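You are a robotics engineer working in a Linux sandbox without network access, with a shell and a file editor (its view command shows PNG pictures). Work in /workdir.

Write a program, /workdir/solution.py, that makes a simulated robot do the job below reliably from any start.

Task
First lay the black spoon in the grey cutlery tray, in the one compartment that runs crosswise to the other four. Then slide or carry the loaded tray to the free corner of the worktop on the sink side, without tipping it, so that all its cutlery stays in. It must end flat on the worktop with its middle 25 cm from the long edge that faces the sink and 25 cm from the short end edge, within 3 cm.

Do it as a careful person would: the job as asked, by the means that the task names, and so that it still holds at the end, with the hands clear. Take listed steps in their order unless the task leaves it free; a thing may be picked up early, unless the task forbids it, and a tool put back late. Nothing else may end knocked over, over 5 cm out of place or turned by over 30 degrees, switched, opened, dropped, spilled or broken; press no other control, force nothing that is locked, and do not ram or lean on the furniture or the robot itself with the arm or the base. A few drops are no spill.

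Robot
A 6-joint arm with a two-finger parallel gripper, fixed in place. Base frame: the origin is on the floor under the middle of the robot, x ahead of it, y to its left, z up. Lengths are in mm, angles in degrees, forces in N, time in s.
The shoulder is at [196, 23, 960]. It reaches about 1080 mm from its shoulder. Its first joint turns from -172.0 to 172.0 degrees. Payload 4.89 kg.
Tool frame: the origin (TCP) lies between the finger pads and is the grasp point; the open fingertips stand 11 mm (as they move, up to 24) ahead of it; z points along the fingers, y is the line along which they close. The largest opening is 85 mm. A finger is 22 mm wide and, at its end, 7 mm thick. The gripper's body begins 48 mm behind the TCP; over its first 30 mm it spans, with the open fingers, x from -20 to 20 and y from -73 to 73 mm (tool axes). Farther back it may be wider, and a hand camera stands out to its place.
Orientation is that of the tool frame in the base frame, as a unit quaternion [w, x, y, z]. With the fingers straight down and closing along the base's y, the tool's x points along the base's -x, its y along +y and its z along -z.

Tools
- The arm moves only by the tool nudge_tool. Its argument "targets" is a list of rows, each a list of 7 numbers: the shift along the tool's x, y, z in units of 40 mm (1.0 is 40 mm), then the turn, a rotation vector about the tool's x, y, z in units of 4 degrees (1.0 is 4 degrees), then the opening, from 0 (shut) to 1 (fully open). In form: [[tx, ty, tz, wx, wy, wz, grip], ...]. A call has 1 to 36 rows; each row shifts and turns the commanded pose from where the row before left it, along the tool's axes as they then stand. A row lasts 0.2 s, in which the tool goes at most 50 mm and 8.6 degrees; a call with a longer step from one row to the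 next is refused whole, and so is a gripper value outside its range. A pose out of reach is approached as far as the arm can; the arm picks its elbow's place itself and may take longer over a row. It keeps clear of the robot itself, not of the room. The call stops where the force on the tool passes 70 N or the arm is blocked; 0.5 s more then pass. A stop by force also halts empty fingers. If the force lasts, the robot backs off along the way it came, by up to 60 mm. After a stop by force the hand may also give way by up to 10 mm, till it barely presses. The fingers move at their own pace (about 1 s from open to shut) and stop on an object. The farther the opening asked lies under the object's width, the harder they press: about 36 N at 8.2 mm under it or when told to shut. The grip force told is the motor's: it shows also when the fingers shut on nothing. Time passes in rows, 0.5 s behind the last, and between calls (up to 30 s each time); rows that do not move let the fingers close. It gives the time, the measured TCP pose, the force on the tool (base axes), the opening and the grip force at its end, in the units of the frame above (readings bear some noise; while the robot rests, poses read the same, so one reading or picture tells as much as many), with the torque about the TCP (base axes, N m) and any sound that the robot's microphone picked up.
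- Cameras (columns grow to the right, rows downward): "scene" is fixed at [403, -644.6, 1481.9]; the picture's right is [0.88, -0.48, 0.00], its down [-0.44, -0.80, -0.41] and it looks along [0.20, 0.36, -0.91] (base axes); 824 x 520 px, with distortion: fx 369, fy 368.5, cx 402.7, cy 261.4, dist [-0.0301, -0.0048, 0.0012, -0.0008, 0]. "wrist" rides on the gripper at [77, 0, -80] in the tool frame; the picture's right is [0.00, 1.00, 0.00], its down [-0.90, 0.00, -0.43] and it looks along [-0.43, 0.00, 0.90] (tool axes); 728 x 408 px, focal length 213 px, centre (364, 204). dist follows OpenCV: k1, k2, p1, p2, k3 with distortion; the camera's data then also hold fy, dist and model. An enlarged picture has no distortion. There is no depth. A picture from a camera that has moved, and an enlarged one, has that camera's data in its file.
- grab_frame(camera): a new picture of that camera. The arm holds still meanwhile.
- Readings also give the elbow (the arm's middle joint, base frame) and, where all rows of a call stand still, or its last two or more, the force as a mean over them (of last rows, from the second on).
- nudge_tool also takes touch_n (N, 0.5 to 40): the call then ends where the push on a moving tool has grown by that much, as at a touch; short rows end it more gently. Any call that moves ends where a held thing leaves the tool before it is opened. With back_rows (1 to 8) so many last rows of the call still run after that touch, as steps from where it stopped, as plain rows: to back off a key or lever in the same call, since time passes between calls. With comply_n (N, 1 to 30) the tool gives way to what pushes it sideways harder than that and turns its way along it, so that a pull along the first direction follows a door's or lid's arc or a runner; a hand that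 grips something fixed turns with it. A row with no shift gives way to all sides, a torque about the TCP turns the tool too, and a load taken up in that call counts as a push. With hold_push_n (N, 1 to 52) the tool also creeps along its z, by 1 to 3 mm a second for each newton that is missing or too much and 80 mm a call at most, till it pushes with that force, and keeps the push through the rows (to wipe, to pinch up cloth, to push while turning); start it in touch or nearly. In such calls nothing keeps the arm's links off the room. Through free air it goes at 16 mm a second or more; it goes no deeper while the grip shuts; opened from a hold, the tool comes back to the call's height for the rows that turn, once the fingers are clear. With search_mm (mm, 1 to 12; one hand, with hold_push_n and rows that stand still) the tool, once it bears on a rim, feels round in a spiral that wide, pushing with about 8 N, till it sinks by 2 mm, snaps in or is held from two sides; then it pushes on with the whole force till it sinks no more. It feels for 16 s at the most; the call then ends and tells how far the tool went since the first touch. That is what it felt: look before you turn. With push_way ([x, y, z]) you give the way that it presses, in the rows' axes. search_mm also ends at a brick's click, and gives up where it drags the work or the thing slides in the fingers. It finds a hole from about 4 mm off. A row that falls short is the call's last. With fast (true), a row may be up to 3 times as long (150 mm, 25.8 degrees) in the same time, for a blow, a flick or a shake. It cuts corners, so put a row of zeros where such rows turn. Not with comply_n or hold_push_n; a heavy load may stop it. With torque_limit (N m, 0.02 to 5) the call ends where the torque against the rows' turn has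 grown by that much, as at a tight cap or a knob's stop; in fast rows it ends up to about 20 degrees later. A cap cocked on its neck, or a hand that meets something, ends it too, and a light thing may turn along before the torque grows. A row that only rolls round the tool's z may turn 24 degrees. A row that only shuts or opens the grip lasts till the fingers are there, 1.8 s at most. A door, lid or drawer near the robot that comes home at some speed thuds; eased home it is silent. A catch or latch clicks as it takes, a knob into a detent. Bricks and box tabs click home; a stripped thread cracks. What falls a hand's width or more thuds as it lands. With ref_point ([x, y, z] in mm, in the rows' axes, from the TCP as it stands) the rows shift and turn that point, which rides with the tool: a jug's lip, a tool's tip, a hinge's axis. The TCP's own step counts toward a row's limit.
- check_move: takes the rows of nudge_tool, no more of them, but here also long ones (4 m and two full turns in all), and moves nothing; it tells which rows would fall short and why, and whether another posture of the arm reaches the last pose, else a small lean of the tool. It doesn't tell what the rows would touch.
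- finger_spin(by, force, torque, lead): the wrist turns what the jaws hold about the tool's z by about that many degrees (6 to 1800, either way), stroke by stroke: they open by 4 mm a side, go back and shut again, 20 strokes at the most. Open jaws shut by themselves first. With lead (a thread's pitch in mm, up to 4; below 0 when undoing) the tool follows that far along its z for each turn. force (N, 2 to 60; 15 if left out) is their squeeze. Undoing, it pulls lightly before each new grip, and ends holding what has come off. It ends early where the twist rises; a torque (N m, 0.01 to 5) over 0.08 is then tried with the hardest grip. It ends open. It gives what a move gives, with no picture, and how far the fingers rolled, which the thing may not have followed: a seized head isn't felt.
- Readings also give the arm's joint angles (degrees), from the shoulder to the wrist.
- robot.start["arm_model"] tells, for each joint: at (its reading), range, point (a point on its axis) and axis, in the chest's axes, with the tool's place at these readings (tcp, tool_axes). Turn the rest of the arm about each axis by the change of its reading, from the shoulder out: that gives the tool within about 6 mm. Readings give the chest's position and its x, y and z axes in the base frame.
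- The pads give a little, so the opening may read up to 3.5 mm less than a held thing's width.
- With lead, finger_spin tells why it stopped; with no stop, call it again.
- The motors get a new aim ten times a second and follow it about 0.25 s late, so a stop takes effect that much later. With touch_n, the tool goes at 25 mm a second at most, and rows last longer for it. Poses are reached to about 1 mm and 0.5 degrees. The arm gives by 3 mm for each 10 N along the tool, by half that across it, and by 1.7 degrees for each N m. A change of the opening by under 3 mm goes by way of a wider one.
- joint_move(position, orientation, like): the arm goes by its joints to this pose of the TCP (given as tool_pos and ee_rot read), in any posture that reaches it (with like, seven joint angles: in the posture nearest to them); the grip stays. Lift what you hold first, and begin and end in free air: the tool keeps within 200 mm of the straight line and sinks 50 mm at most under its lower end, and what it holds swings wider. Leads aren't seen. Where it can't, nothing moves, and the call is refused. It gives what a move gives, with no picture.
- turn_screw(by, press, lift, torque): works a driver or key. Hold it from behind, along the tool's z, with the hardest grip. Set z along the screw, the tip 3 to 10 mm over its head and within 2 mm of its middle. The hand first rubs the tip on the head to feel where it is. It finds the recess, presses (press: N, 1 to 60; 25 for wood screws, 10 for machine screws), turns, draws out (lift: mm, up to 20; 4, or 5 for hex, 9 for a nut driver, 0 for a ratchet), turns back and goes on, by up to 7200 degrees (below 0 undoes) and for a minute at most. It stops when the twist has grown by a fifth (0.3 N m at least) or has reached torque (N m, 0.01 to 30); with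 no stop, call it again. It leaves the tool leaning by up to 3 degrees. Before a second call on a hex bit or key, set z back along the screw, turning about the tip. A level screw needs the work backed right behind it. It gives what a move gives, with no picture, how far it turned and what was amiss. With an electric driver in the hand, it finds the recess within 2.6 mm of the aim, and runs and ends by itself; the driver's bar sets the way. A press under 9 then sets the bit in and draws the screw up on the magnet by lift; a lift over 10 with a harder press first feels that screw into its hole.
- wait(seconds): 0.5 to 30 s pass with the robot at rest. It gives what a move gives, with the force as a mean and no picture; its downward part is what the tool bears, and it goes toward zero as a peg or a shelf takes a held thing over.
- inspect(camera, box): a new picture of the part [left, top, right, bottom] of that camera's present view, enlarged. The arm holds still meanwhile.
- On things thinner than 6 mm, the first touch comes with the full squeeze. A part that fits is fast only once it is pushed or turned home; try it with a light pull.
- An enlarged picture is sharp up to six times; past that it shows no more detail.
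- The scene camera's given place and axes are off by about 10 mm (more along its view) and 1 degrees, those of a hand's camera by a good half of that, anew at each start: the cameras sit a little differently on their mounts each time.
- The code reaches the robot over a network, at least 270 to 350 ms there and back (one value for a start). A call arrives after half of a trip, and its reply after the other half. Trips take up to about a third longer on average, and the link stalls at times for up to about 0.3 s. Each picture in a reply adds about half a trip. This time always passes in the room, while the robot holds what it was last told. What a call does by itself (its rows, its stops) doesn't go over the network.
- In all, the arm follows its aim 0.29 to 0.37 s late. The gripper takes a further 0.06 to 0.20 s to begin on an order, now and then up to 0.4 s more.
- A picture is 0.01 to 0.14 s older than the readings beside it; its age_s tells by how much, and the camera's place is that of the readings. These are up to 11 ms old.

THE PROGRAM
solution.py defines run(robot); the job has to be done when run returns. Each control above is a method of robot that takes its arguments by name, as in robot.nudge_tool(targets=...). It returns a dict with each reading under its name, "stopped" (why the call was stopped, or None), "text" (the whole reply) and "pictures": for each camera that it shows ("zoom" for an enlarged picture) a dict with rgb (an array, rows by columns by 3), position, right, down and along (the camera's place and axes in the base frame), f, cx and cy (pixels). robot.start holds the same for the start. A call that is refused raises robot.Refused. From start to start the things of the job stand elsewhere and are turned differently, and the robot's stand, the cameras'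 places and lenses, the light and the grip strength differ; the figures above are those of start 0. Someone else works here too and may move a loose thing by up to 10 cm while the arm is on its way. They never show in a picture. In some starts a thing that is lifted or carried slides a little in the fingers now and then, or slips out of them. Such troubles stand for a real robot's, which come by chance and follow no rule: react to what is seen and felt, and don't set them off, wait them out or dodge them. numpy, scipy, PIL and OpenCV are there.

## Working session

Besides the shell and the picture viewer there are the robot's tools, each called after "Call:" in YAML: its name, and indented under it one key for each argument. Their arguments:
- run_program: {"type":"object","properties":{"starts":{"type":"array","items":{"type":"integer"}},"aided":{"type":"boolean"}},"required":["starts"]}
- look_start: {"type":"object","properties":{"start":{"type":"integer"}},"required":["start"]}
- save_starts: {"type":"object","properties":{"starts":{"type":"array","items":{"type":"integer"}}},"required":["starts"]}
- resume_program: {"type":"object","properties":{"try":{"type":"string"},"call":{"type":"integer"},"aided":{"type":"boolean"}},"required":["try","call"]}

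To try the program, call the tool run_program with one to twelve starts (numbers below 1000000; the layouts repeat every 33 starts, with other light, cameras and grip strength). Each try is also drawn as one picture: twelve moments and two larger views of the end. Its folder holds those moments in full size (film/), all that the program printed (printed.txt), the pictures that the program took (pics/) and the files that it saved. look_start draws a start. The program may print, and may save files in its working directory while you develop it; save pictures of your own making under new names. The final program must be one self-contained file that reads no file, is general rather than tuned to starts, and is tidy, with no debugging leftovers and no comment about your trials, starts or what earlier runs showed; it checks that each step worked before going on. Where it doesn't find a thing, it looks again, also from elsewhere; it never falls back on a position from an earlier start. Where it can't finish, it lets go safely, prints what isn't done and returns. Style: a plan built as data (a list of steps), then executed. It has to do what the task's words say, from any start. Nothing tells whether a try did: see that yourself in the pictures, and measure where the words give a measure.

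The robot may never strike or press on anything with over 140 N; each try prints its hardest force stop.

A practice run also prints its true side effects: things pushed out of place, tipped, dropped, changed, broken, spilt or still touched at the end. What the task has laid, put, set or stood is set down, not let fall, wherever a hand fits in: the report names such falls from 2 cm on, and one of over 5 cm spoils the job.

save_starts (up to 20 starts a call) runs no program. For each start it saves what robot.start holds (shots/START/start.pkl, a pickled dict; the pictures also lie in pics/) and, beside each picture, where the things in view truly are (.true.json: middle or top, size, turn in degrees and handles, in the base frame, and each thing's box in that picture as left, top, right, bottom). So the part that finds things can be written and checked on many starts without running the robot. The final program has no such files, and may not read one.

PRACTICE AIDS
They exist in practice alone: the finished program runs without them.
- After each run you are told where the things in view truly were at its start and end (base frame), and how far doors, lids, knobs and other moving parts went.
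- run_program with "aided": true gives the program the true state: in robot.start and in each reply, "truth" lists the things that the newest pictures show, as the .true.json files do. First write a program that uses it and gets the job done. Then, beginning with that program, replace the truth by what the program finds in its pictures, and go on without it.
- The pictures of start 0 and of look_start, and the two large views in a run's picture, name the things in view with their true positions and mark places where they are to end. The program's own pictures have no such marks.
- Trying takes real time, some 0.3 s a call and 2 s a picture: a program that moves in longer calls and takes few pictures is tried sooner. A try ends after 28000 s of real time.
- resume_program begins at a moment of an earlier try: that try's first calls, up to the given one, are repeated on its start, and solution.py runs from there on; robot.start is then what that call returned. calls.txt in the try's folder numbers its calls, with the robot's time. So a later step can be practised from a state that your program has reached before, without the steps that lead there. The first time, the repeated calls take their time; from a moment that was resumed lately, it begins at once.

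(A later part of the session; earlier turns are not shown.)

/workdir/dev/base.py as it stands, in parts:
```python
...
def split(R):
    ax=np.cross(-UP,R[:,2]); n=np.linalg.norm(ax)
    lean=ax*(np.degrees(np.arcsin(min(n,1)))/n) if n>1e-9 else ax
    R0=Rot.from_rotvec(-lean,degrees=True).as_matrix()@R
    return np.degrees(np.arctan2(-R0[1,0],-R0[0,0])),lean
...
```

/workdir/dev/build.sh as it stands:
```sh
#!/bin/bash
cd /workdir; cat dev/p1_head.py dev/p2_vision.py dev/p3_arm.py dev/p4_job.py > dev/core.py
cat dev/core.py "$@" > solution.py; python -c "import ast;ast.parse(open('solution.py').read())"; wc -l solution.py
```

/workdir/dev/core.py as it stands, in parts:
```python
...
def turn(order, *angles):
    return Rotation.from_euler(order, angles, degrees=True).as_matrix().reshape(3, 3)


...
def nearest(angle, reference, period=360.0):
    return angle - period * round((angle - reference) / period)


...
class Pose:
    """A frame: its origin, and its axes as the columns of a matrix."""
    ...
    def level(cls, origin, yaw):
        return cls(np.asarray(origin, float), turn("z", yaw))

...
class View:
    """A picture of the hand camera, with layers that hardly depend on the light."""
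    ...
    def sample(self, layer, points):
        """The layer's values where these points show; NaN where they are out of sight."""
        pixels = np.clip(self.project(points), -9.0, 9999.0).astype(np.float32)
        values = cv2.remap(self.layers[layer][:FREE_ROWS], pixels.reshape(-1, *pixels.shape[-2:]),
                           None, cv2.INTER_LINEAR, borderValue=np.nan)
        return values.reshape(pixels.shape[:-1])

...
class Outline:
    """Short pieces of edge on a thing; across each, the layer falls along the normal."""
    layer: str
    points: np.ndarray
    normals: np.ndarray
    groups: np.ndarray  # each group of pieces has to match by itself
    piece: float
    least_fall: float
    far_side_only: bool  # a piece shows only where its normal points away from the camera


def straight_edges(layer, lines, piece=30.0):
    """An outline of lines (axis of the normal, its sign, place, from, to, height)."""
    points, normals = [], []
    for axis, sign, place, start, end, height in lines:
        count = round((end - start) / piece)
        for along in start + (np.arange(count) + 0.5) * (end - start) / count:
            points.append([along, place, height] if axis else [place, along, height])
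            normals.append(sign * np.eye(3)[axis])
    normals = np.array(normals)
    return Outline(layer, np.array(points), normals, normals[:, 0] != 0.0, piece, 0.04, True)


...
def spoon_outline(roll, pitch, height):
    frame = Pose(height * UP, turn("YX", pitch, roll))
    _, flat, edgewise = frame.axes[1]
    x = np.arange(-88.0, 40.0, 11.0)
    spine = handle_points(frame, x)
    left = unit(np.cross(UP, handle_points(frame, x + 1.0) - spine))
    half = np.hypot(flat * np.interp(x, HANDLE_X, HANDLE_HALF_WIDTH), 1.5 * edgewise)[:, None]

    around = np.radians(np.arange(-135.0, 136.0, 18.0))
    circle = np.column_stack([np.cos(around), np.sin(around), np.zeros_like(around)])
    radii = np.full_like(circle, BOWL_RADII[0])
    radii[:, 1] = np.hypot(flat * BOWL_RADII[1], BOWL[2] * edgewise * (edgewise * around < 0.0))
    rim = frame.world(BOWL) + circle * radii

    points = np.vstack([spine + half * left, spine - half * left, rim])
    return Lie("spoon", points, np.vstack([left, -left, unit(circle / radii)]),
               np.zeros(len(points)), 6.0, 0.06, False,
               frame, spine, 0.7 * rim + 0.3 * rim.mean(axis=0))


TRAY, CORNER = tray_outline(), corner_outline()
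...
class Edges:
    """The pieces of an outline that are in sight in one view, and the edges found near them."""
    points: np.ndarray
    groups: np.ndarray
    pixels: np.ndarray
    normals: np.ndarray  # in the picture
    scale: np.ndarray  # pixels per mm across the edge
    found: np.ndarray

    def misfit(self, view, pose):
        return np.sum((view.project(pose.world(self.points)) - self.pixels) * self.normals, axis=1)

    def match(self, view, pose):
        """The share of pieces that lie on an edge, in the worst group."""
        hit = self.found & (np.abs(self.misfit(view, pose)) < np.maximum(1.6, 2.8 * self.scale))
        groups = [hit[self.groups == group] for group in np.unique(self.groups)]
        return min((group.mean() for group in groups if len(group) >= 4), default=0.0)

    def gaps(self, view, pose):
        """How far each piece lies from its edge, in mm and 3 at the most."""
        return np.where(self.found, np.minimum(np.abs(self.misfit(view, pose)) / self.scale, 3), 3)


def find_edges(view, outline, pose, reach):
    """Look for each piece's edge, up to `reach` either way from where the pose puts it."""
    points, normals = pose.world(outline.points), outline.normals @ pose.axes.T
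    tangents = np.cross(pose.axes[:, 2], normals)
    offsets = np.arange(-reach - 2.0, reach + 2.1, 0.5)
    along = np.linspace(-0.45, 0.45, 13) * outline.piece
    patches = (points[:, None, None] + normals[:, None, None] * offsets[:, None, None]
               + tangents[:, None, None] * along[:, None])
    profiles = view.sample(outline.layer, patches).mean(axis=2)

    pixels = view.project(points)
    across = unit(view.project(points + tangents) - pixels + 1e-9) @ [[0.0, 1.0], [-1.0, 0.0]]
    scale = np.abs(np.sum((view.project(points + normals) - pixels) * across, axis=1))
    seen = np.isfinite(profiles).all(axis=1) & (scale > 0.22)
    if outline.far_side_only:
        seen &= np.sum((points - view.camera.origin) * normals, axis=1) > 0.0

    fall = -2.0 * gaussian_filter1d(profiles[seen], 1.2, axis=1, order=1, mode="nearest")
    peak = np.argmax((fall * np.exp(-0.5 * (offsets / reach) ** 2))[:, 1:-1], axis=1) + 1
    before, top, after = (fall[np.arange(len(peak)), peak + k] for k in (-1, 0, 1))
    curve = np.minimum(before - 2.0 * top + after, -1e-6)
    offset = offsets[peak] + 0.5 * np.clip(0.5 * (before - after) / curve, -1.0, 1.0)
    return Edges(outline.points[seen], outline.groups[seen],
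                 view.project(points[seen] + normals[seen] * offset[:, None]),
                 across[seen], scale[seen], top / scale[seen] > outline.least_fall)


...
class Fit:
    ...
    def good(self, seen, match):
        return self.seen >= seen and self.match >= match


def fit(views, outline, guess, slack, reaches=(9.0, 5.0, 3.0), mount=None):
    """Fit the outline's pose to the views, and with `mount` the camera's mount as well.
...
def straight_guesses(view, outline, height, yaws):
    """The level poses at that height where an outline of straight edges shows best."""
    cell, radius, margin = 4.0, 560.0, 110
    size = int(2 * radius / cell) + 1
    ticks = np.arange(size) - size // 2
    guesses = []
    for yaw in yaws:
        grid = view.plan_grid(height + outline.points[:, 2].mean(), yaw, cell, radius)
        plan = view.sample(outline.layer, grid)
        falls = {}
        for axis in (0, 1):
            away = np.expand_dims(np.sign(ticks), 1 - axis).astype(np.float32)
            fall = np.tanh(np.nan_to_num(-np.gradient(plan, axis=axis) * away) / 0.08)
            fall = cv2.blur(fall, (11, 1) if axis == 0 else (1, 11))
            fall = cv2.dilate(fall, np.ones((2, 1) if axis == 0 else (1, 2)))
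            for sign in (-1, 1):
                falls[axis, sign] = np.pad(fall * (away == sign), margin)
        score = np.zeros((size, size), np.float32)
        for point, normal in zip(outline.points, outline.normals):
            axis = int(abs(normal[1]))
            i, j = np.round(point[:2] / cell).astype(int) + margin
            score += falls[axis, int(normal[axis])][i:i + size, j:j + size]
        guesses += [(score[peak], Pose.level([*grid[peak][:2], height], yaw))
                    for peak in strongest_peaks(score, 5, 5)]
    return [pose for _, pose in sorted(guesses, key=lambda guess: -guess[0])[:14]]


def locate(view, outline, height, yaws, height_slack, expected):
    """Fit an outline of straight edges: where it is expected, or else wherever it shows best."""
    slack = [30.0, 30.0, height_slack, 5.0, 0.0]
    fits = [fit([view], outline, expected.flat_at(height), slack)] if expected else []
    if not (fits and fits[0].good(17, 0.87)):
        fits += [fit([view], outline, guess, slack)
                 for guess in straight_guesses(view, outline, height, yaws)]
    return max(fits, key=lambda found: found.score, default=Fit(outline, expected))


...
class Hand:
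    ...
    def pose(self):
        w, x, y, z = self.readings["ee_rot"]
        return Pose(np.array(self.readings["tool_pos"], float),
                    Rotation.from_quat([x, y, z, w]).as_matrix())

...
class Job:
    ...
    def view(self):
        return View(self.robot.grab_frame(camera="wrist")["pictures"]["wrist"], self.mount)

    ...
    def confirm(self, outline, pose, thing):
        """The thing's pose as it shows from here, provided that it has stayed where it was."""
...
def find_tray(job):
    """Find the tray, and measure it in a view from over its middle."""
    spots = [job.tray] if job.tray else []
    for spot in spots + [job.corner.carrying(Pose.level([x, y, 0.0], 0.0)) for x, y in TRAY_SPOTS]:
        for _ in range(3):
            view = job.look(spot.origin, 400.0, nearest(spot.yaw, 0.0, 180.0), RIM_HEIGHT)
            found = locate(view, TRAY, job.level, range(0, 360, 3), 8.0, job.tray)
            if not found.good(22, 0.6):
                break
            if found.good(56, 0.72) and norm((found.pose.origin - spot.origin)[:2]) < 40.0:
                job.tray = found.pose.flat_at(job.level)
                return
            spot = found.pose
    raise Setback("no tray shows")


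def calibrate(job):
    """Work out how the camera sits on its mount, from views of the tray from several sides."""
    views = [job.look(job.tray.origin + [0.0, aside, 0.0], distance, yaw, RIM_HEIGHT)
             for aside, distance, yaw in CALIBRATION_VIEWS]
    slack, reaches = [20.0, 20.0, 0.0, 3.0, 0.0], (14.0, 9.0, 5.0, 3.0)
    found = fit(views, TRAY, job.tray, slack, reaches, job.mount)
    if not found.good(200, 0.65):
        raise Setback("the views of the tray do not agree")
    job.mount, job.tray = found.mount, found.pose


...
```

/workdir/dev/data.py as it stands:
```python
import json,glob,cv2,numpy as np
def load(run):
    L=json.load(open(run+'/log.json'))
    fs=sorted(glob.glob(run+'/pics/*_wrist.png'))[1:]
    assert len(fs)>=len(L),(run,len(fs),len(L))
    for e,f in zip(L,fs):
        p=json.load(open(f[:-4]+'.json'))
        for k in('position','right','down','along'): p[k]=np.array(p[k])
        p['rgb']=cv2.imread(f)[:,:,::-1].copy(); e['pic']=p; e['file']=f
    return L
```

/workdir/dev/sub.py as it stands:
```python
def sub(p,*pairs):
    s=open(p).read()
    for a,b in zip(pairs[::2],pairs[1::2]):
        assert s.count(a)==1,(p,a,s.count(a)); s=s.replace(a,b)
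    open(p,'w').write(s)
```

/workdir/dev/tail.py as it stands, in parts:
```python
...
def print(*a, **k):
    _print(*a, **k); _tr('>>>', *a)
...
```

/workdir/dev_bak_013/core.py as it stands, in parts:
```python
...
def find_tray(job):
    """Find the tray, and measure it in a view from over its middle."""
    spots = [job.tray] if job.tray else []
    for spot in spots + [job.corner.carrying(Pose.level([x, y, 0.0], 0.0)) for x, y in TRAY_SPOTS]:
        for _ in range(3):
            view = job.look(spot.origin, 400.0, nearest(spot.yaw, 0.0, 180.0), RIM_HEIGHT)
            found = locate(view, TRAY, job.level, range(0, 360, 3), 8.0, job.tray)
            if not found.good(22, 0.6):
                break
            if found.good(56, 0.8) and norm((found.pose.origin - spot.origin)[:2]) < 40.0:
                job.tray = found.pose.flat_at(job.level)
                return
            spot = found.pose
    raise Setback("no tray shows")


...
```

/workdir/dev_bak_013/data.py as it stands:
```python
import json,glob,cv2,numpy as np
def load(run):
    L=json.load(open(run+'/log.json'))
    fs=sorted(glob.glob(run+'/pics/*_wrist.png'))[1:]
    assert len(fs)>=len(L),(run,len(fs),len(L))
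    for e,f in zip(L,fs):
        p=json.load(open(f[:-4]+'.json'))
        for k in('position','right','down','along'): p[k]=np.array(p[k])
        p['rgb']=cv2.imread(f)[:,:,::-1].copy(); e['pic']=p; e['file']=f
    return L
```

```bash
cd /workdir/dev; cat e_cache.py; echo ------; cat e_match.py; echo ------; cat e_var3.py; echo ------; cat e_guess.py; ls /workdir/runs | tail -20; nproc
```

```text
"""cache guesses and fits of the tray for recorded find_tray views"""
import sys,glob,pickle,os; sys.path.insert(0,'dev')
os.environ['OMP_NUM_THREADS']='1'
import core; from core import *
from data import load; from ov import truth_pose
from multiprocessing import Pool
cv2.setNumThreads(1)
def one(run):
    try: L=load(run)
    except Exception as ex: return []
    out=[]; idx=[i for i,e in enumerate(L) if 'find_tray' in e.get('stack',[]) and 'cutlery tray' in e['truth']]
    idx=idx[:3]+idx[-1:] if 'runs/03' not in run else idx[:4]+idx[-2:]
    for i in sorted(set(idx)):
        e=L[i]; v=View(e['pic'],np.array(e['mount'])); tp=truth_pose(e,'tray')
        G=straight_guesses(v,TRAY,e['level'],range(0,360,3))
        out.append(dict(run=run,i=i,tp=tp,guesses=G,fits=[fit([v],TRAY,g,[30,30,8,5,0]).pose for g in G],true=fit([v],TRAY,tp,[30,30,8,5,0]).pose))
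    return out
if __name__=='__main__':
    runs=[r for r in sorted(glob.glob('runs/*')) if os.path.exists(r+'/log.json') and r[5:8]>='012']
    runs=[r for r in runs if r[5:8]>='030']+list({r.split('start')[1]:r for r in runs if r[5:8]<'030'}.values())
    print(len(runs))
    with Pool(2) as p: R=sum(p.map(one,runs,1),[])
    pickle.dump(R,open('dev/fits.pkl','wb')); print(len(R))
------
import sys,glob,pickle,os; sys.path.insert(0,'dev')
import core; from core import *
from data import load
R=pickle.load(open('dev/fits.pkl','rb')); C={}
def prof(view,outline,pose,layer,reach=5.):
    points, normals = pose.world(outline.points), outline.normals @ pose.axes.T
    tangents = np.cross(pose.axes[:, 2], normals)
    offsets = np.arange(-reach - 2.0, reach + 2.1, 0.5)
    along = np.linspace(-0.45, 0.45, 13) * outline.piece
    patches = (points[:, None, None] + normals[:, None, None] * offsets[:, None, None] + tangents[:, None, None] * along[:, None])
    profiles = view.sample(layer, patches).mean(axis=2)
    pixels = view.project(points)
    across = unit(view.project(points + tangents) - pixels + 1e-9) @ [[0.0, 1.0], [-1.0, 0.0]]
    scale = np.abs(np.sum((view.project(points + normals) - pixels) * across, axis=1))
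    seen = np.isfinite(profiles).all(axis=1) & (scale > 0.22) & (np.sum((points - view.camera.origin) * normals, axis=1) > 0.0)
    return offsets, -2.0 * gaussian_filter1d(profiles[seen], 1.2, axis=1, order=1, mode="nearest")/scale[seen,None], seen
def feats(v,pose):
    e=find_edges(v,TRAY,pose,5.); hit=e.found&(np.abs(e.misfit(v,pose))<np.maximum(1.6,2.8*e.scale))
    o,l,seen=prof(v,TRAY,pose,'light'); _,t,_=prof(v,TRAY,pose,'tray')
    return dict(hit=hit,groups=e.groups,o=o,l=l,t=t,seen=seen)
out=[]
for r in R:
    if r['run'] not in C: C={r['run']:load(r['run'])}
    e=C[r['run']][r['i']]; v=View(e['pic'],np.array(e['mount'])); tp=r['tp']
    ok=lambda p:norm((p.origin-tp.origin)[:2])<19 and abs(nearest(p.yaw-tp.yaw,0))<3
    out.append(dict(name=r['run'][5:]+':%d'%r['i'],true=feats(v,r['true']),ok=[ok(p) for p in r['fits']],fits=[feats(v,p) for p in r['fits']],poses=[np.r_[p.origin-tp.origin,nearest(p.yaw-tp.yaw,0)].round() for p in r['fits']]))
pickle.dump(out,open('dev/feats.pkl','wb'))
------
import sys; sys.path.insert(0,'dev')
from e_var import *
for thr in (.04,.05,.06):
  for wgt in (.5,.6,.7,.8,1.):
    def h(f):
        if not len(f['hit']): return f['hit']
        return np.maximum(f['hit'],wgt*(np.abs(f['l'][:,np.abs(f['o'])<=2]).max(axis=1)>thr))
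    rows=[]
    for o in F:
        t=o['true']; n=len(t['hit'])
        if n<22: continue
        bad=[(len(f['hit'])*(2*match(f,h(f))-1),round(match(f,h(f)),2),len(f['hit']),len(f['hit'])*(h(f).mean()+match(f,h(f))-1) if len(f['hit']) else 0) for f,k in zip(o['fits'],o['ok']) if not k]
        b=max(bad); rows.append((round(n*(2*match(t,h(t))-1)-b[0]),round(match(t,h(t)),2),max([x[1] for x in bad if x[2]>=70],default=0),round(n*(h(t).mean()+match(t,h(t))-1)-max(x[3] for x in bad))))
    A=np.array(rows); print(thr,wgt,'margin',np.sort(A[:,0])[:6],'m2',np.sort(A[:,3])[:6],'true',np.sort(A[:,1])[:6],'false',np.sort(A[:,2])[-5:])
------
import sys,glob,pickle,os; sys.path.insert(0,'dev')
os.environ['OMP_NUM_THREADS']='1'
import core; from core import *
from data import load
from multiprocessing import Pool
cv2.setNumThreads(1)
def guesses(view, outline, height, yaws, dil, either, soft=0.08):
    cell, radius, margin = 4.0, 560.0, 110
    size = int(2 * radius / cell) + 1
    ticks = np.arange(size) - size // 2
    out = []
    for yaw in yaws:
        grid = view.plan_grid(height + outline.points[:, 2].mean(), yaw, cell, radius)
        plan = view.sample(outline.layer, grid); light=view.sample('light',grid)
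        falls = {}
        for axis in (0, 1):
            away = np.expand_dims(np.sign(ticks), 1 - axis).astype(np.float32)
            fall = np.tanh(np.nan_to_num(-np.gradient(plan, axis=axis) * away) / soft)
            fall = cv2.blur(fall, (11, 1) if axis == 0 else (1, 11))
            if either:
                g=np.abs(cv2.blur(np.tanh(np.nan_to_num(np.gradient(light,axis=axis))/soft),(11, 1) if axis == 0 else (1, 11)))
                fall=np.maximum(fall,either*g)
            fall = cv2.dilate(fall, np.ones((dil, 1) if axis == 0 else (1, dil)))
            for sign in (-1, 1):
                falls[axis, sign] = np.pad(fall * (away == sign), margin)
        score = np.zeros((size, size), np.float32)
        for point, normal in zip(outline.points, outline.normals):
            axis = int(abs(normal[1]))
            i, j = np.round(point[:2] / cell).astype(int) + margin
            score += falls[axis, int(normal[axis])][i:i + size, j:j + size]
        out += [(score[peak], Pose.level([*grid[peak][:2], height], yaw)) for peak in strongest_peaks(score, 5, 5)]
    return [pose for _, pose in sorted(out, key=lambda guess: -guess[0])[:14]]
V=[(2,0),(3,0),(4,0),(2,.6),(3,.6),(3,1.),(4,.6)]
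R=pickle.load(open('dev/fits.pkl','rb'))
def one(run):
    L=load(run); rng=np.random.default_rng(len(L)); out=[]
    for r in R:
        if r['run']!=run: continue
        for rep in range(2):
            m=np.array(L[-1]['mount'])+rng.normal(size=6)*[5,5,7,.7,.7,.7]
            v=View(L[r['i']]['pic'],m); tp=r['tp']; f=fit([v],TRAY,tp,[30,30,12,5,0],(14,9,5,3))
            if f.seen<40: continue
            off=rng.uniform(-1.5,1.5); yaws=[off+a+b for a in (0,180) for b in (-3,0,3)]; row=[]
            for var in V:
                G=guesses(v,TRAY,914,yaws,*var)
                ok=[norm((g.origin-f.pose.origin)[:2])<13 and abs(nearest(g.yaw-f.pose.yaw,0))<3.1 for g in G]
                row.append(ok.index(True) if any(ok) else 14)
            out.append(row)
    return out
if __name__=='__main__':
    with Pool(2) as p: A=np.array(sum(p.map(one,sorted({r['run'] for r in R}),1),[]))
    for v,a in zip(V,A.T): print(v,np.bincount(a,minlength=15))
026_start127
026_start128
026_start129
026_start130
026_start131
026_start132
026_start133
026_start134
032_start126
032_start133
032_start2005
032_start2007
032_start2016
032_start2034
032_start2054
032_start2059
032_start2061
032_start2100
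032_start2129
032_start2154
2
```

```bash
cd /workdir && cp dev/p2_vision.py dev/p2_before.py && cp dev/p4_job.py dev/p4_before.py && python - <<'E'
import sys; sys.path.insert(0,'dev')
from sub import sub
sub('dev/p2_vision.py',
'''    far_side_only: bool  # a piece shows only where its normal points away from the camera
''','''    far_side_only: bool  # a piece shows only where its normal points away from the camera
    reversed_worth: float  # of a piece on a step in brightness of any sense, as sunlight makes it
''',
'''    return Outline(layer, np.array(points), normals, normals[:, 0] != 0.0, piece, 0.04, True)
''','''    return Outline(layer, np.array(points), normals, normals[:, 0] != 0.0, piece, 0.04, True, 0.8)
''',
'''np.zeros(len(points)), 6.0, 0.06, False,
''','''np.zeros(len(points)), 6.0, 0.06, False, 0.0,
''',
'''    found: np.ndarray

''','''    found: np.ndarray
    least_worth: np.ndarray  # what a piece counts for even if no edge of its own is found

''',
'''        groups = [hit[self.groups == group] for group in np.unique(self.groups)]
''','''        worth = np.maximum(hit, self.least_worth)
        groups = [worth[self.groups == group] for group in np.unique(self.groups)]
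''',
'''    profiles = view.sample(outline.layer, patches).mean(axis=2)

''','''    fall, dimming = (-2.0 * gaussian_filter1d(view.sample(layer, patches).mean(axis=2), 1.2,
                                              axis=1, order=1, mode="nearest")
                     for layer in (outline.layer, "light"))

''',
'''    seen = np.isfinite(profiles).all(axis=1) & (scale > 0.22)
''','''    seen = np.isfinite(fall).all(axis=1) & (scale > 0.22)
''',
'''    fall = -2.0 * gaussian_filter1d(profiles[seen], 1.2, axis=1, order=1, mode="nearest")
''','''    stepped = np.abs(dimming[seen][:, np.abs(offsets) <= 2.0]).max(axis=1) / scale[seen] > 0.055
    fall = fall[seen]
''',
'''                 across[seen], scale[seen], top / scale[seen] > outline.least_fall)
''','''                 across[seen], scale[seen], top / scale[seen] > outline.least_fall,
                 outline.reversed_worth * stepped)
''',
'''        plan = view.sample(outline.layer, grid)
        falls = {}
''','''        plans = [view.sample(layer, grid) for layer in (outline.layer, "light")]
        falls = {}
''',
'''            fall = np.tanh(np.nan_to_num(-np.gradient(plan, axis=axis) * away) / 0.08)
            fall = cv2.blur(fall, (11, 1) if axis == 0 else (1, 11))
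            fall = cv2.dilate(fall, np.ones((2, 1) if axis == 0 else (1, 2)))
''','''            slopes = [np.nan_to_num(-np.gradient(plan, axis=axis) * away) for plan in plans]
            fall, dimming = (cv2.blur(np.tanh(slope / 0.08), (11, 1) if axis == 0 else (1, 11))
                             for slope in slopes)
            fall = np.maximum(fall, 0.6 * np.abs(dimming))
            fall = cv2.dilate(fall, np.ones((2, 1) if axis == 0 else (1, 2)))
''')
E
dev/build.sh; cat dev/ov.py | head -40
cat > dev/e_new.py <<'E'
"""replay tray/corner vision on recorded views with the current core"""
import sys,glob,pickle,os,time; sys.path.insert(0,'dev')
os.environ['OMP_NUM_THREADS']='1'
import core; from core import *
from data import load
from multiprocessing import Pool
cv2.setNumThreads(1)
np.set_printoptions(precision=1,suppress=True,linewidth=200)
def tpose(e,o):
    T=e['truth']
    if o is TRAY:
        t=T['cutlery tray']; return Pose.level([*t['centre'][:2],914],t['yaw']-180)
    w=T['peninsula worktop']['top']; return Pose.level([w[0]-415,w[1]+770,914],0.)
def err(p,tp): return np.r_[p.origin-tp.origin,nearest(p.yaw-tp.yaw,0)]
def one(run):
    L=load(run); out=[]
    for i,e in enumerate(L):
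        st=e['stack']; v=View(e['pic'],np.array(e['mount']))
        try:
            if 'find_corner' in st:
                tp=tpose(e,CORNER); t=time.process_time()
                fits=[fit([v],CORNER,g,[30,30,0,5,0]) for g in straight_guesses(v,CORNER,e['level'],range(-30,31,3))]
                kind='corner'
            elif 'find_tray' in st:
                tp=tpose(e,TRAY); t=time.process_time()
                fits=[fit([v],TRAY,g,[30,30,8,5,0]) for g in straight_guesses(v,TRAY,e['level'],range(0,360,3))]
                kind='tray'
            else: continue
        except KeyError: continue
        out.append(dict(run=run,i=i,kind=kind,t=time.process_time()-t,fits=[(f.score,f.seen,f.match,err(f.pose,tp)) for f in fits]))
        if sum(o['kind']=='tray' for o in out)>=int(os.environ.get('N',4)): break
    return out
if __name__=='__main__':
    runs=sum((sorted(glob.glob('runs/'+p+'*')) for p in sys.argv[1:]),[])
    with Pool(2) as p: R=sum(p.map(one,runs,1),[])
    pickle.dump(R,open('dev/new.pkl','wb'))
    for r in R:
        F=sorted(r['fits'],key=lambda f:-f[0]); ok=lambda f:norm(f[3][:2])<30 and abs(f[3][3])<4
        b=F[0]; bad=[f for f in F if not ok(f)]
        print(r['run'][5:],r['i'],r['kind'],'OK ' if ok(b) else 'BAD',b[1],round(b[2],2),b[3],'| false',bad and (bad[0][1],round(bad[0][2],2),bad[0][3]),'t%.1f'%r['t'])
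E
time python dev/e_new.py 032
```

```text
1017 solution.py
"""overlay: ov.py run outline cols scale idx..."""
import sys; sys.path.insert(0,'dev')
from core import *
from data import load; from sheet import sheet
def truth_pose(e,name):
    T=e['truth']
    if name=='tray': t=T['cutlery tray']; return Pose.level([*t['centre'][:2],914],t['yaw']-180)
    if name=='spoon': t=T['black spoon']; return Pose.level([*t['centre'][:2],t['foot_top_z'][0]],t['yaw'])
    w=T['peninsula worktop']['top']; return Pose.level([w[0]-415,w[1]+770,914],0)
def overlay(v,o,pose,S=2,layer=False):
    im=v.picture['rgb'][:240]
    if layer:
        l=v.layers[o.layer][:240]; lo,hi=np.percentile(l,[2,99]); im=np.dstack([np.uint8(np.clip((l-lo)/(hi-lo),0,1)*255)]*3)
    im=cv2.resize(im,None,fx=S,fy=S,interpolation=cv2.INTER_CUBIC)
    e=find_edges(v,o,pose,5.); m=e.misfit(v,pose); hit=e.found&(np.abs(m)<np.maximum(1.3,2.2*e.scale))
    for p,q,h,f in zip(v.project(pose.world(e.points)),e.pixels,hit,e.found):
        P=tuple(np.int32(np.round((p+.5)*S-.5))); Q=tuple(np.int32(np.round((q+.5)*S-.5)))
        cv2.circle(im,P,2,(0,255,0) if h else (255,0,0) if f else (255,0,255),-1)
        if f and not h: cv2.circle(im,Q,2,(255,255,0),-1)
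    return im
if __name__=='__main__':
    L=load('runs/'+sys.argv[1]); o=dict(tray=TRAY,spoon=SPOON,corner=CORNER)[sys.argv[2]]; ims=[]
    for i in sys.argv[5:]:
        e=L[int(i)]; v=View(e['pic'],np.array(L[-1]['mount'])); f=fit([v],o,truth_pose(e,sys.argv[2]),[5,5,0,2,0],(4,3))
        print(i,e['name'],f.seen,round(f.match,2))
        ims+=[overlay(v,o,f.pose)[:,300:1156],overlay(v,o,f.pose,layer=True)[:,300:1156]]
    sheet(ims,int(sys.argv[3]),'dev/m.png',float(sys.argv[4]))
032_start126 0 corner OK  21 1.0 [  0.2   2.9 -14.   -0.2] | false (23, np.float64(0.5), array([  0.2,  84. , -14. ,  -0.2])) t1.5
032_start126 1 tray OK  60 0.87 [-0.8 -1.9 -4.1 -0.2] | false (60, np.float64(0.61), array([ -0.6,  70.1,  -4.2, 179.8])) t7.6
032_start126 2 tray OK  74 0.9 [ 0.  -2.9 -7.8 -0.2] | false (74, np.float64(0.62), array([  0.3,  70.2,  -7.4, 179.8])) t8.0
032_start126 8 corner OK  21 1.0 [-1.7 -1.2  0.  -0. ] | false (24, np.float64(0.58), array([-1.7, 86.6,  0. ,  0. ])) t1.6
032_start126 9 tray OK  74 0.9 [-2.   0.5  0.4 -0. ] | false (74, np.float64(0.62), array([  -2. ,   73.9,    0.9, -180. ])) t7.9
032_start126 15 tray OK  74 0.88 [-1.7  0.2  0.4 -0. ] | false (74, np.float64(0.62), array([ -1.6,  73.6,   1. , 180. ])) t8.8
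032_start133 0 corner OK  23 1.0 [-11.3   5.1 -14.   -0.1] | false (12, np.float64(1.0), array([-11.4,  45.4, -14. ,  -0.1])) t1.5
032_start133 1 tray OK  74 0.92 [ 1.5  5.9 -4.1  0.1] | false (74, np.float64(0.78), array([   1.4,   78.7,   -3.6, -179.9])) t8.2
032_start133 7 corner OK  21 1.0 [ 0.4 -2.5 -0.1  0.2] | false (23, np.float64(0.65), array([-0.2, 77.5, -0.1,  0.3])) t1.7
032_start133 8 tray OK  74 0.92 [-0.8 -1.7 -1.6 -0. ] | false (74, np.float64(0.79), array([  -0.7,   71.1,   -2.1, -179.9])) t9.0
032_start133 15 tray OK  74 0.94 [-0.7 -1.7 -1.6 -0. ] | false (74, np.float64(0.78), array([  -0.7,   71.1,   -1.9, -179.9])) t8.4
032_start133 19 tray OK  74 0.94 [-0.3 -1.7 -1.2 -0.1] | false (74, np.float64(0.78), array([ -0.2,  71.3,  -0.6, 180. ])) t7.7
032_start2005 0 corner OK  21 1.0 [  2.2   5.7 -14.    0.2] | false (22, np.float64(0.78), array([  3.4,  33.2, -14. ,  -0.1])) t1.7
032_start2005 1 tray OK  63 0.98 [ 4.6 -7.4 -6.4  0.1] | false (48, np.float64(0.93), array([74.7, -7.3, -6.9,  0.2])) t8.1
032_start2005 2 tray OK  74 0.97 [ 4.4 -7.2 -7.9  0. ] | false (74, np.float64(0.68), array([   4.4,   -7.3,   -7.9, -179.9])) t7.1
032_start2005 8 corner OK  21 1.0 [-0.6 -1.2 -0.2 -0.1] | false (24, np.float64(0.58), array([-1.5, 80.8, -0.2,  0.1])) t1.8
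032_start2005 9 tray OK  74 0.98 [-0.8 -0.7 -1.3  0. ] | false (74, np.float64(0.71), array([  -0.9,   -0.5,   -1.4, -179.9])) t7.9
032_start2005 15 tray OK  74 0.98 [-0.9 -0.8 -1.5  0. ] | false (74, np.float64(0.72), array([  -1. ,   -0.6,   -1.6, -179.9])) t8.5
032_start2007 0 corner OK  21 1.0 [ -7.4   5.1 -14.   -0.8] | false (24, np.float64(0.73), array([ -6. ,  88. , -14. ,  -0.8])) t1.5
032_start2007 1 tray OK  68 0.98 [-4.6  1.6 12.1 -0.7] | false (83, np.float64(0.71), array([-77.3,   2.6,  10.4,  -0.6])) t7.9
032_start2007 2 tray OK  74 0.96 [-6.3  3.   9.6 -0.6] | false (74, np.float64(0.72), array([ -6.3,   3.2,   9.3, 179.4])) t9.2
032_start2007 8 corner OK  20 1.0 [ 0.3 -0.8 -0.3 -0. ] | false (22, np.float64(0.64), array([ 2.5, 88.5, -0.3, -0.5])) t1.5
032_start2007 9 tray OK  74 0.96 [-0.1 -0.  -0.9 -0.1] | false (74, np.float64(0.67), array([ -0.1,   0.2,  -1.1, 179.9])) t7.9
032_start2007 16 tray OK  74 0.96 [-0.1 -0.2 -0.8 -0. ] | false (74, np.float64(0.67), array([ -0.1,   0.1,  -1.1, 180. ])) t8.6
032_start2016 0 corner OK  19 1.0 [ -7.7  -3.6 -14.   -0.6] | false (23, np.float64(0.73), array([ -5.8, 114.9, -14. ,  -0.7])) t1.5
032_start2016 1 tray OK  57 0.94 [-10.5   4.    5.   -0.3] | false (57, np.float64(0.68), array([-10.1,  77.5,   5.4, 179.7])) t7.5
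032_start2016 2 tray OK  74 0.99 [-10.2   3.1   6.1  -0.3] | false (74, np.float64(0.75), array([-10.2,   3.3,   6. , 179.7])) t7.9
032_start2016 8 corner OK  21 1.0 [-0.8 -0.9 -0.2  0.1] | false (23, np.float64(0.75), array([-0.2, 79.2, -0.2, -0.1])) t1.4
032_start2016 9 tray OK  74 0.99 [-1.1  0.7 -1.  -0.1] | false (74, np.float64(0.75), array([ -1.1,   0.9,  -1. , 180. ])) t7.5
032_start2016 16 tray OK  74 1.0 [-1.   0.8 -1.  -0. ] | false (74, np.float64(0.71), array([ -1. ,   1. ,  -1.1, 180. ])) t8.3
032_start2034 0 corner OK  21 1.0 [ -1.   -1.  -14.    0.5] | false (23, np.float64(0.67), array([ -0.7,  80.1, -14. ,   0.3])) t1.8
032_start2034 1 tray OK  60 1.0 [-1.4 -2.9 -8.1  0.7] | false (74, np.float64(0.66), array([-76.8,  -3.9,  -8.7,   0.8])) t8.0
032_start2034 2 tray OK  74 0.98 [-1.6 -4.3 -8.4  0.6] | false (61, np.float64(0.86), array([68.6, -3.5, -9.1,  0.7])) t7.6
032_start2034 8 corner OK  21 1.0 [-1.5 -0.2  0.  -0.1] | false (22, np.float64(0.7), array([-0.8, 31. ,  0. , -0.3])) t1.7
032_start2034 9 tray OK  74 0.99 [-1.   0.2 -1.4  0. ] | false (74, np.float64(0.7), array([  -1. ,    0.4,   -1.8, -180. ])) t7.7
032_start2034 16 tray OK  74 0.99 [-1.2  0.1 -1.4  0. ] | false (61, np.float64(0.93), array([69. ,  0. , -1.8, -0.1])) t8.9
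032_start2054 0 corner OK  21 0.98 [ -9.4   8.1 -14.   -0.4] | false (23, np.float64(0.67), array([-12.2,  77.3, -14. ,   0.4])) t1.9
032_start2054 1 tray OK  62 0.97 [ 4.8  5.7 -7.9  0.2] | false (62, np.float64(0.74), array([   4.8,    5.3,   -7.6, -179.8])) t9.6
032_start2054 2 tray OK  74 0.99 [ 4.8  5.9 -8.2  0.2] | false (60, np.float64(0.77), array([78.4,  6.2, -7.9,  0.2])) t9.6
032_start2054 8 corner OK  21 0.98 [ 0.1  1.1 -0.2 -0.7] | false (23, np.float64(0.75), array([-2.9, 77.9, -0.2,  0.2])) t2.0
032_start2054 9 tray OK  74 1.0 [-1.9 -0.7 -0.5 -0. ] | false (74, np.float64(0.71), array([ -1.8,  72.9,  -0.4, 180. ])) t9.3
032_start2054 16 tray OK  74 1.0 [-2.1 -1.  -0.3 -0.1] | false (74, np.float64(0.68), array([ -2. ,  72.8,  -0.1, 180. ])) t9.0
032_start2059 0 corner OK  23 1.0 [ -1.4   7.2 -14.    0.7] | false (12, np.float64(1.0), array([ -2.7,  39.7, -14. ,   0.9])) t1.8
032_start2059 1 tray OK  74 0.99 [ 6.9 -5.2 -8.1  0.6] | false (60, np.float64(0.75), array([81.4, -4.3, -8.4,  0.8])) t9.6
032_start2059 2 tray OK  74 0.98 [ 5.7 -5.  -9.3  0.6] | false (60, np.float64(0.77), array([80.4, -4.2, -9.6,  0.8])) t9.1
032_start2059 8 corner OK  21 1.0 [-1.8 -0.8 -0.1 -0.1] | false (24, np.float64(0.75), array([-3.2, 82.3, -0.1,  0.3])) t1.7
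032_start2059 9 tray OK  74 0.99 [-1.3 -0.7 -1.   0. ] | false (74, np.float64(0.67), array([  -1.3,   72.6,   -0.2, -180. ])) t9.1
032_start2059 15 tray OK  74 0.99 [-1.3 -0.6 -0.6 -0. ] | false (74, np.float64(0.67), array([  -1.4,   -0.4,   -0.8, -180. ])) t9.5
032_start2061 0 corner OK  19 1.0 [-12.7   1.5 -14.   -0.4] | false (23, np.float64(0.67), array([-10.9, 115. , -14. ,  -0.7])) t1.8
032_start2061 1 tray OK  74 0.9 [-6.4  6.2 11.1 -0.2] | false (74, np.float64(0.65), array([ -6.4,   6.7,  11. , 179.9])) t9.4
032_start2061 7 corner OK  20 1.0 [ 0.8 -1.3 -0.3  0. ] | false (23, np.float64(0.58), array([ 0.9, 78.1, -0.3, -0. ])) t1.8
032_start2061 8 tray OK  74 0.9 [-0.1 -0.6 -0.4  0. ] | false (74, np.float64(0.66), array([  -0.1,   -0.4,   -0.2, -180. ])) t9.2
032_start2061 14 tray OK  74 0.9 [-0.1 -0.1 -0.7 -0. ] | false (74, np.float64(0.65), array([ -0.2,  -0.1,  -0.9, 180. ])) t9.8
032_start2061 21 tray OK  74 0.92 [-0.2 -0.3 -0.9 -0. ] | false (74, np.float64(0.65), array([  -0.2,   -0.3,   -1.3, -180. ])) t9.6
032_start2100 0 corner OK  21 1.0 [  0.3   0.2 -14.    0.1] | false (24, np.float64(0.75), array([  0.6,  86.3, -14. ,   0.1])) t2.2
032_start2100 1 tray OK  59 0.99 [-4.4 -5.   0.3 -0. ] | false (59, np.float64(0.75), array([ -4.4,  -5. ,   0.2, 180. ])) t10.6
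032_start2100 2 tray OK  74 0.98 [-4.8 -5.3 -1.4 -0.2] | false (74, np.float64(0.67), array([ -4.6,  68.2,  -1. , 179.8])) t9.2
032_start2100 8 corner OK  21 1.0 [ 0.4 -0.9  0.2  0.1] | false (23, np.float64(0.75), array([ 0.5, 87.6,  0.2,  0. ])) t2.1
032_start2100 9 tray OK  74 0.98 [-1.6  0.5 -0.9 -0. ] | false (74, np.float64(0.67), array([ -1.5,  74. ,  -0.3, 179.9])) t10.2
032_start2100 15 tray OK  74 0.99 [-1.4  0.3 -0.4 -0. ] | false (74, np.float64(0.71), array([ -1.4,   0.4,  -0.7, 180. ])) t9.3
032_start2129 0 corner OK  21 1.0 [  1.3   1.  -14.    0.2] | false (24, np.float64(0.67), array([  1.8,  85.3, -14. ,   0. ])) t1.8
032_start2129 1 tray OK  63 0.99 [-0.6 -4.7 -3.3  0. ] | false (63, np.float64(0.76), array([-75.8,  -4.7,  -3.9,   0.1])) t10.2
032_start2129 2 tray OK  74 0.99 [-0.9 -4.9 -3.8 -0. ] | false (74, np.float64(0.7), array([ -0.9,  -4.9,  -3.8, 180. ])) t8.5
032_start2129 8 corner OK  21 1.0 [ 0.2 -1.3  0.  -0.2] | false (24, np.float64(0.65), array([ 0.9, 81.4,  0. , -0.3])) t1.8
032_start2129 9 tray OK  74 0.99 [-1.1 -0.3 -0.6 -0.1] | false (60, np.float64(0.82), array([68. , -0.5, -0.8, -0.1])) t8.6
032_start2129 17 tray OK  74 0.99 [-0.7 -0.2  0.3 -0. ] | false (61, np.float64(0.82), array([68.2, -0.3,  0.2, -0.3])) t8.5
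032_start2154 0 corner OK  23 1.0 [-11.5  10.7 -14.   -0.3] | false (12, np.float64(1.0), array([-12. ,  50.2, -14. ,  -0.1])) t1.8
032_start2154 1 tray OK  74 0.99 [1.2 3.3 3.2 0.2] | false (74, np.float64(0.67), array([   1.1,   76.5,    4.6, -179.8])) t10.6
032_start2154 2 tray OK  74 0.97 [1.5 3.7 2.5 0.2] | false (74, np.float64(0.74), array([   1.3,    3.9,    2.2, -179.7])) t9.0
032_start2154 8 corner OK  20 1.0 [-0.4  0.1 -0.1 -0.1] | false (23, np.float64(0.75), array([-0.5, 82.1, -0.1, -0. ])) t1.8
032_start2154 9 tray OK  74 0.98 [-0.6  1.  -1.5 -0. ] | false (74, np.float64(0.68), array([  -0.6,    1.3,   -1.7, -180. ])) t9.0
032_start2154 15 tray OK  74 0.97 [-0.4  1.1 -1.1 -0.1] | false (74, np.float64(0.68), array([ -0.5,   1.4,  -1.3, 179.9])) t8.7
real	4m15.654s
user	7m59.332s
sys	0m0.917s
```

```bash
cd /workdir && cat > dev/e_conf.py <<'E'
"""confirm(): true and false (moved tray) match values; calibrate match"""
import sys,glob,pickle,os,time; sys.path.insert(0,'dev')
os.environ['OMP_NUM_THREADS']='1'
import core; from core import *
from data import load
from e_new import tpose, err
from multiprocessing import Pool
cv2.setNumThreads(1)
def one(run):
    try: L=load(run)
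    except Exception: return []
    out=[]; rng=np.random.default_rng(1)
    cal=[e for e in L if 'calibrate' in e.get('stack',[])][:5]
    if len(cal)==5:
        tp=tpose(cal[-1],TRAY); f=fit([View(e['pic'],np.zeros(6)) for e in cal],TRAY,tp,[20.,20,0,3,0],(14.,9,5,3),np.zeros(6))
        out.append(dict(kind='cal',run=run,match=f.match,seen=f.seen))
    for i,e in enumerate(L):
        st=e.get('stack',[])
        if 'confirm' in st and ('carry_spoon' in st or 'grip_tray' in st):
            v=View(e['pic'],np.array(e['mount'])); tp=tpose(e,TRAY)
            def c(p):
                f=fit([v],TRAY,p,[3.,3,0,1.5,0],(6.,4,3)); return f.seen,f.match,norm(f.pose.origin-p.origin)
            false=[]
            for k in range(12):
                d=rng.uniform(20,100); a=rng.uniform(0,360) if k<8 else 90*k
                false.append(c(Pose.level(tp.origin+turn('z',a+tp.yaw*(k>=8))[:,0]*d,tp.yaw))+(k>=8,))
            out.append(dict(kind='carry' if 'carry_spoon' in st else 'grip',run=run,i=i,true=c(tp),false=false))
    return out
if __name__=='__main__':
    runs=[r for r in sorted(glob.glob('runs/*')) if os.path.exists(r+'/log.json') and r[5:8]>='012']
    runs=[r for r in runs if r[5:8]>='030']+list({r.split('start')[1]:r for r in runs if r[5:8]<'030'}.values())
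    with Pool(2) as p: R=sum(p.map(one,runs,1),[])
    pickle.dump(R,open('dev/conf.pkl','wb'))
    np.set_printoptions(precision=2)
    print('cal',np.sort([r['match'] for r in R if r['kind']=='cal']))
    for k in ('carry','grip'):
        Q=[r for r in R if r['kind']==k]
        print(k,len(Q),'true',np.sort([r['true'][1] for r in Q])[:12],'seen',np.sort([r['true'][0] for r in Q])[:6])
        for ax in (False,True):
            F=np.array([f[1] for r in Q for f in r['false'] if f[3]==ax and f[0]>=8 and f[2]<=9]); n=sum(f[3]==ax for r in Q for f in r['false'])
            print('  false axis',ax,n,{t:int((F>=t).sum()) for t in (.6,.65,.7,.75,.8,.85)})
E
time python dev/e_conf.py
```

```text
cal [0.86 0.87 0.88 0.91 0.92 0.93 0.94 0.96 0.97 0.97 0.97 0.97 0.97 0.97 0.98 0.99 0.99 0.99]
carry 32 true [0.87 0.97 0.97 0.97 0.98 1.   1.   1.   1.   1.   1.   1.  ] seen [11 11 11 11 11 11]
  false axis False 256 {0.6: 26, 0.65: 20, 0.7: 19, 0.75: 15, 0.8: 12, 0.85: 10}
  false axis True 128 {0.6: 42, 0.65: 32, 0.7: 29, 0.75: 28, 0.8: 27, 0.85: 18}
grip 62 true [0.79 0.8  0.86 0.89 0.91 0.93 0.95 0.96 0.96 0.97 0.97 0.97] seen [ 8  9 10 10 10 11]
  false axis False 496 {0.6: 37, 0.65: 35, 0.7: 35, 0.75: 33, 0.8: 32, 0.85: 28}
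  false axis True 248 {0.6: 49, 0.65: 44, 0.7: 43, 0.75: 43, 0.8: 39, 0.85: 38}
real	1m41.970s
user	3m2.467s
sys	0m1.938s
```

```bash
cd /workdir && python - <<'E'
import sys; sys.path.insert(0,'dev')
from sub import sub
sub('dev/p2_vision.py','fits[0].good(17, 0.87)','fits[0].good(17, 0.95)',
'''    reversed_worth: float  # of a piece on a step in brightness of any sense, as sunlight makes it
''','''    step_worth: float  # of a piece on any step in brightness, since sunlight can reverse an edge
''','outline.reversed_worth','outline.step_worth')
sub('dev/p4_job.py','found.good(22, 0.6)','found.good(22, 0.7)','found.good(56, 0.72)','found.good(56, 0.8)','found.good(200, 0.65)','found.good(200, 0.75)')
E
dev/build.sh dev/tail.py; awk 'length>100' dev/core.py
```

```text
1090 solution.py
```

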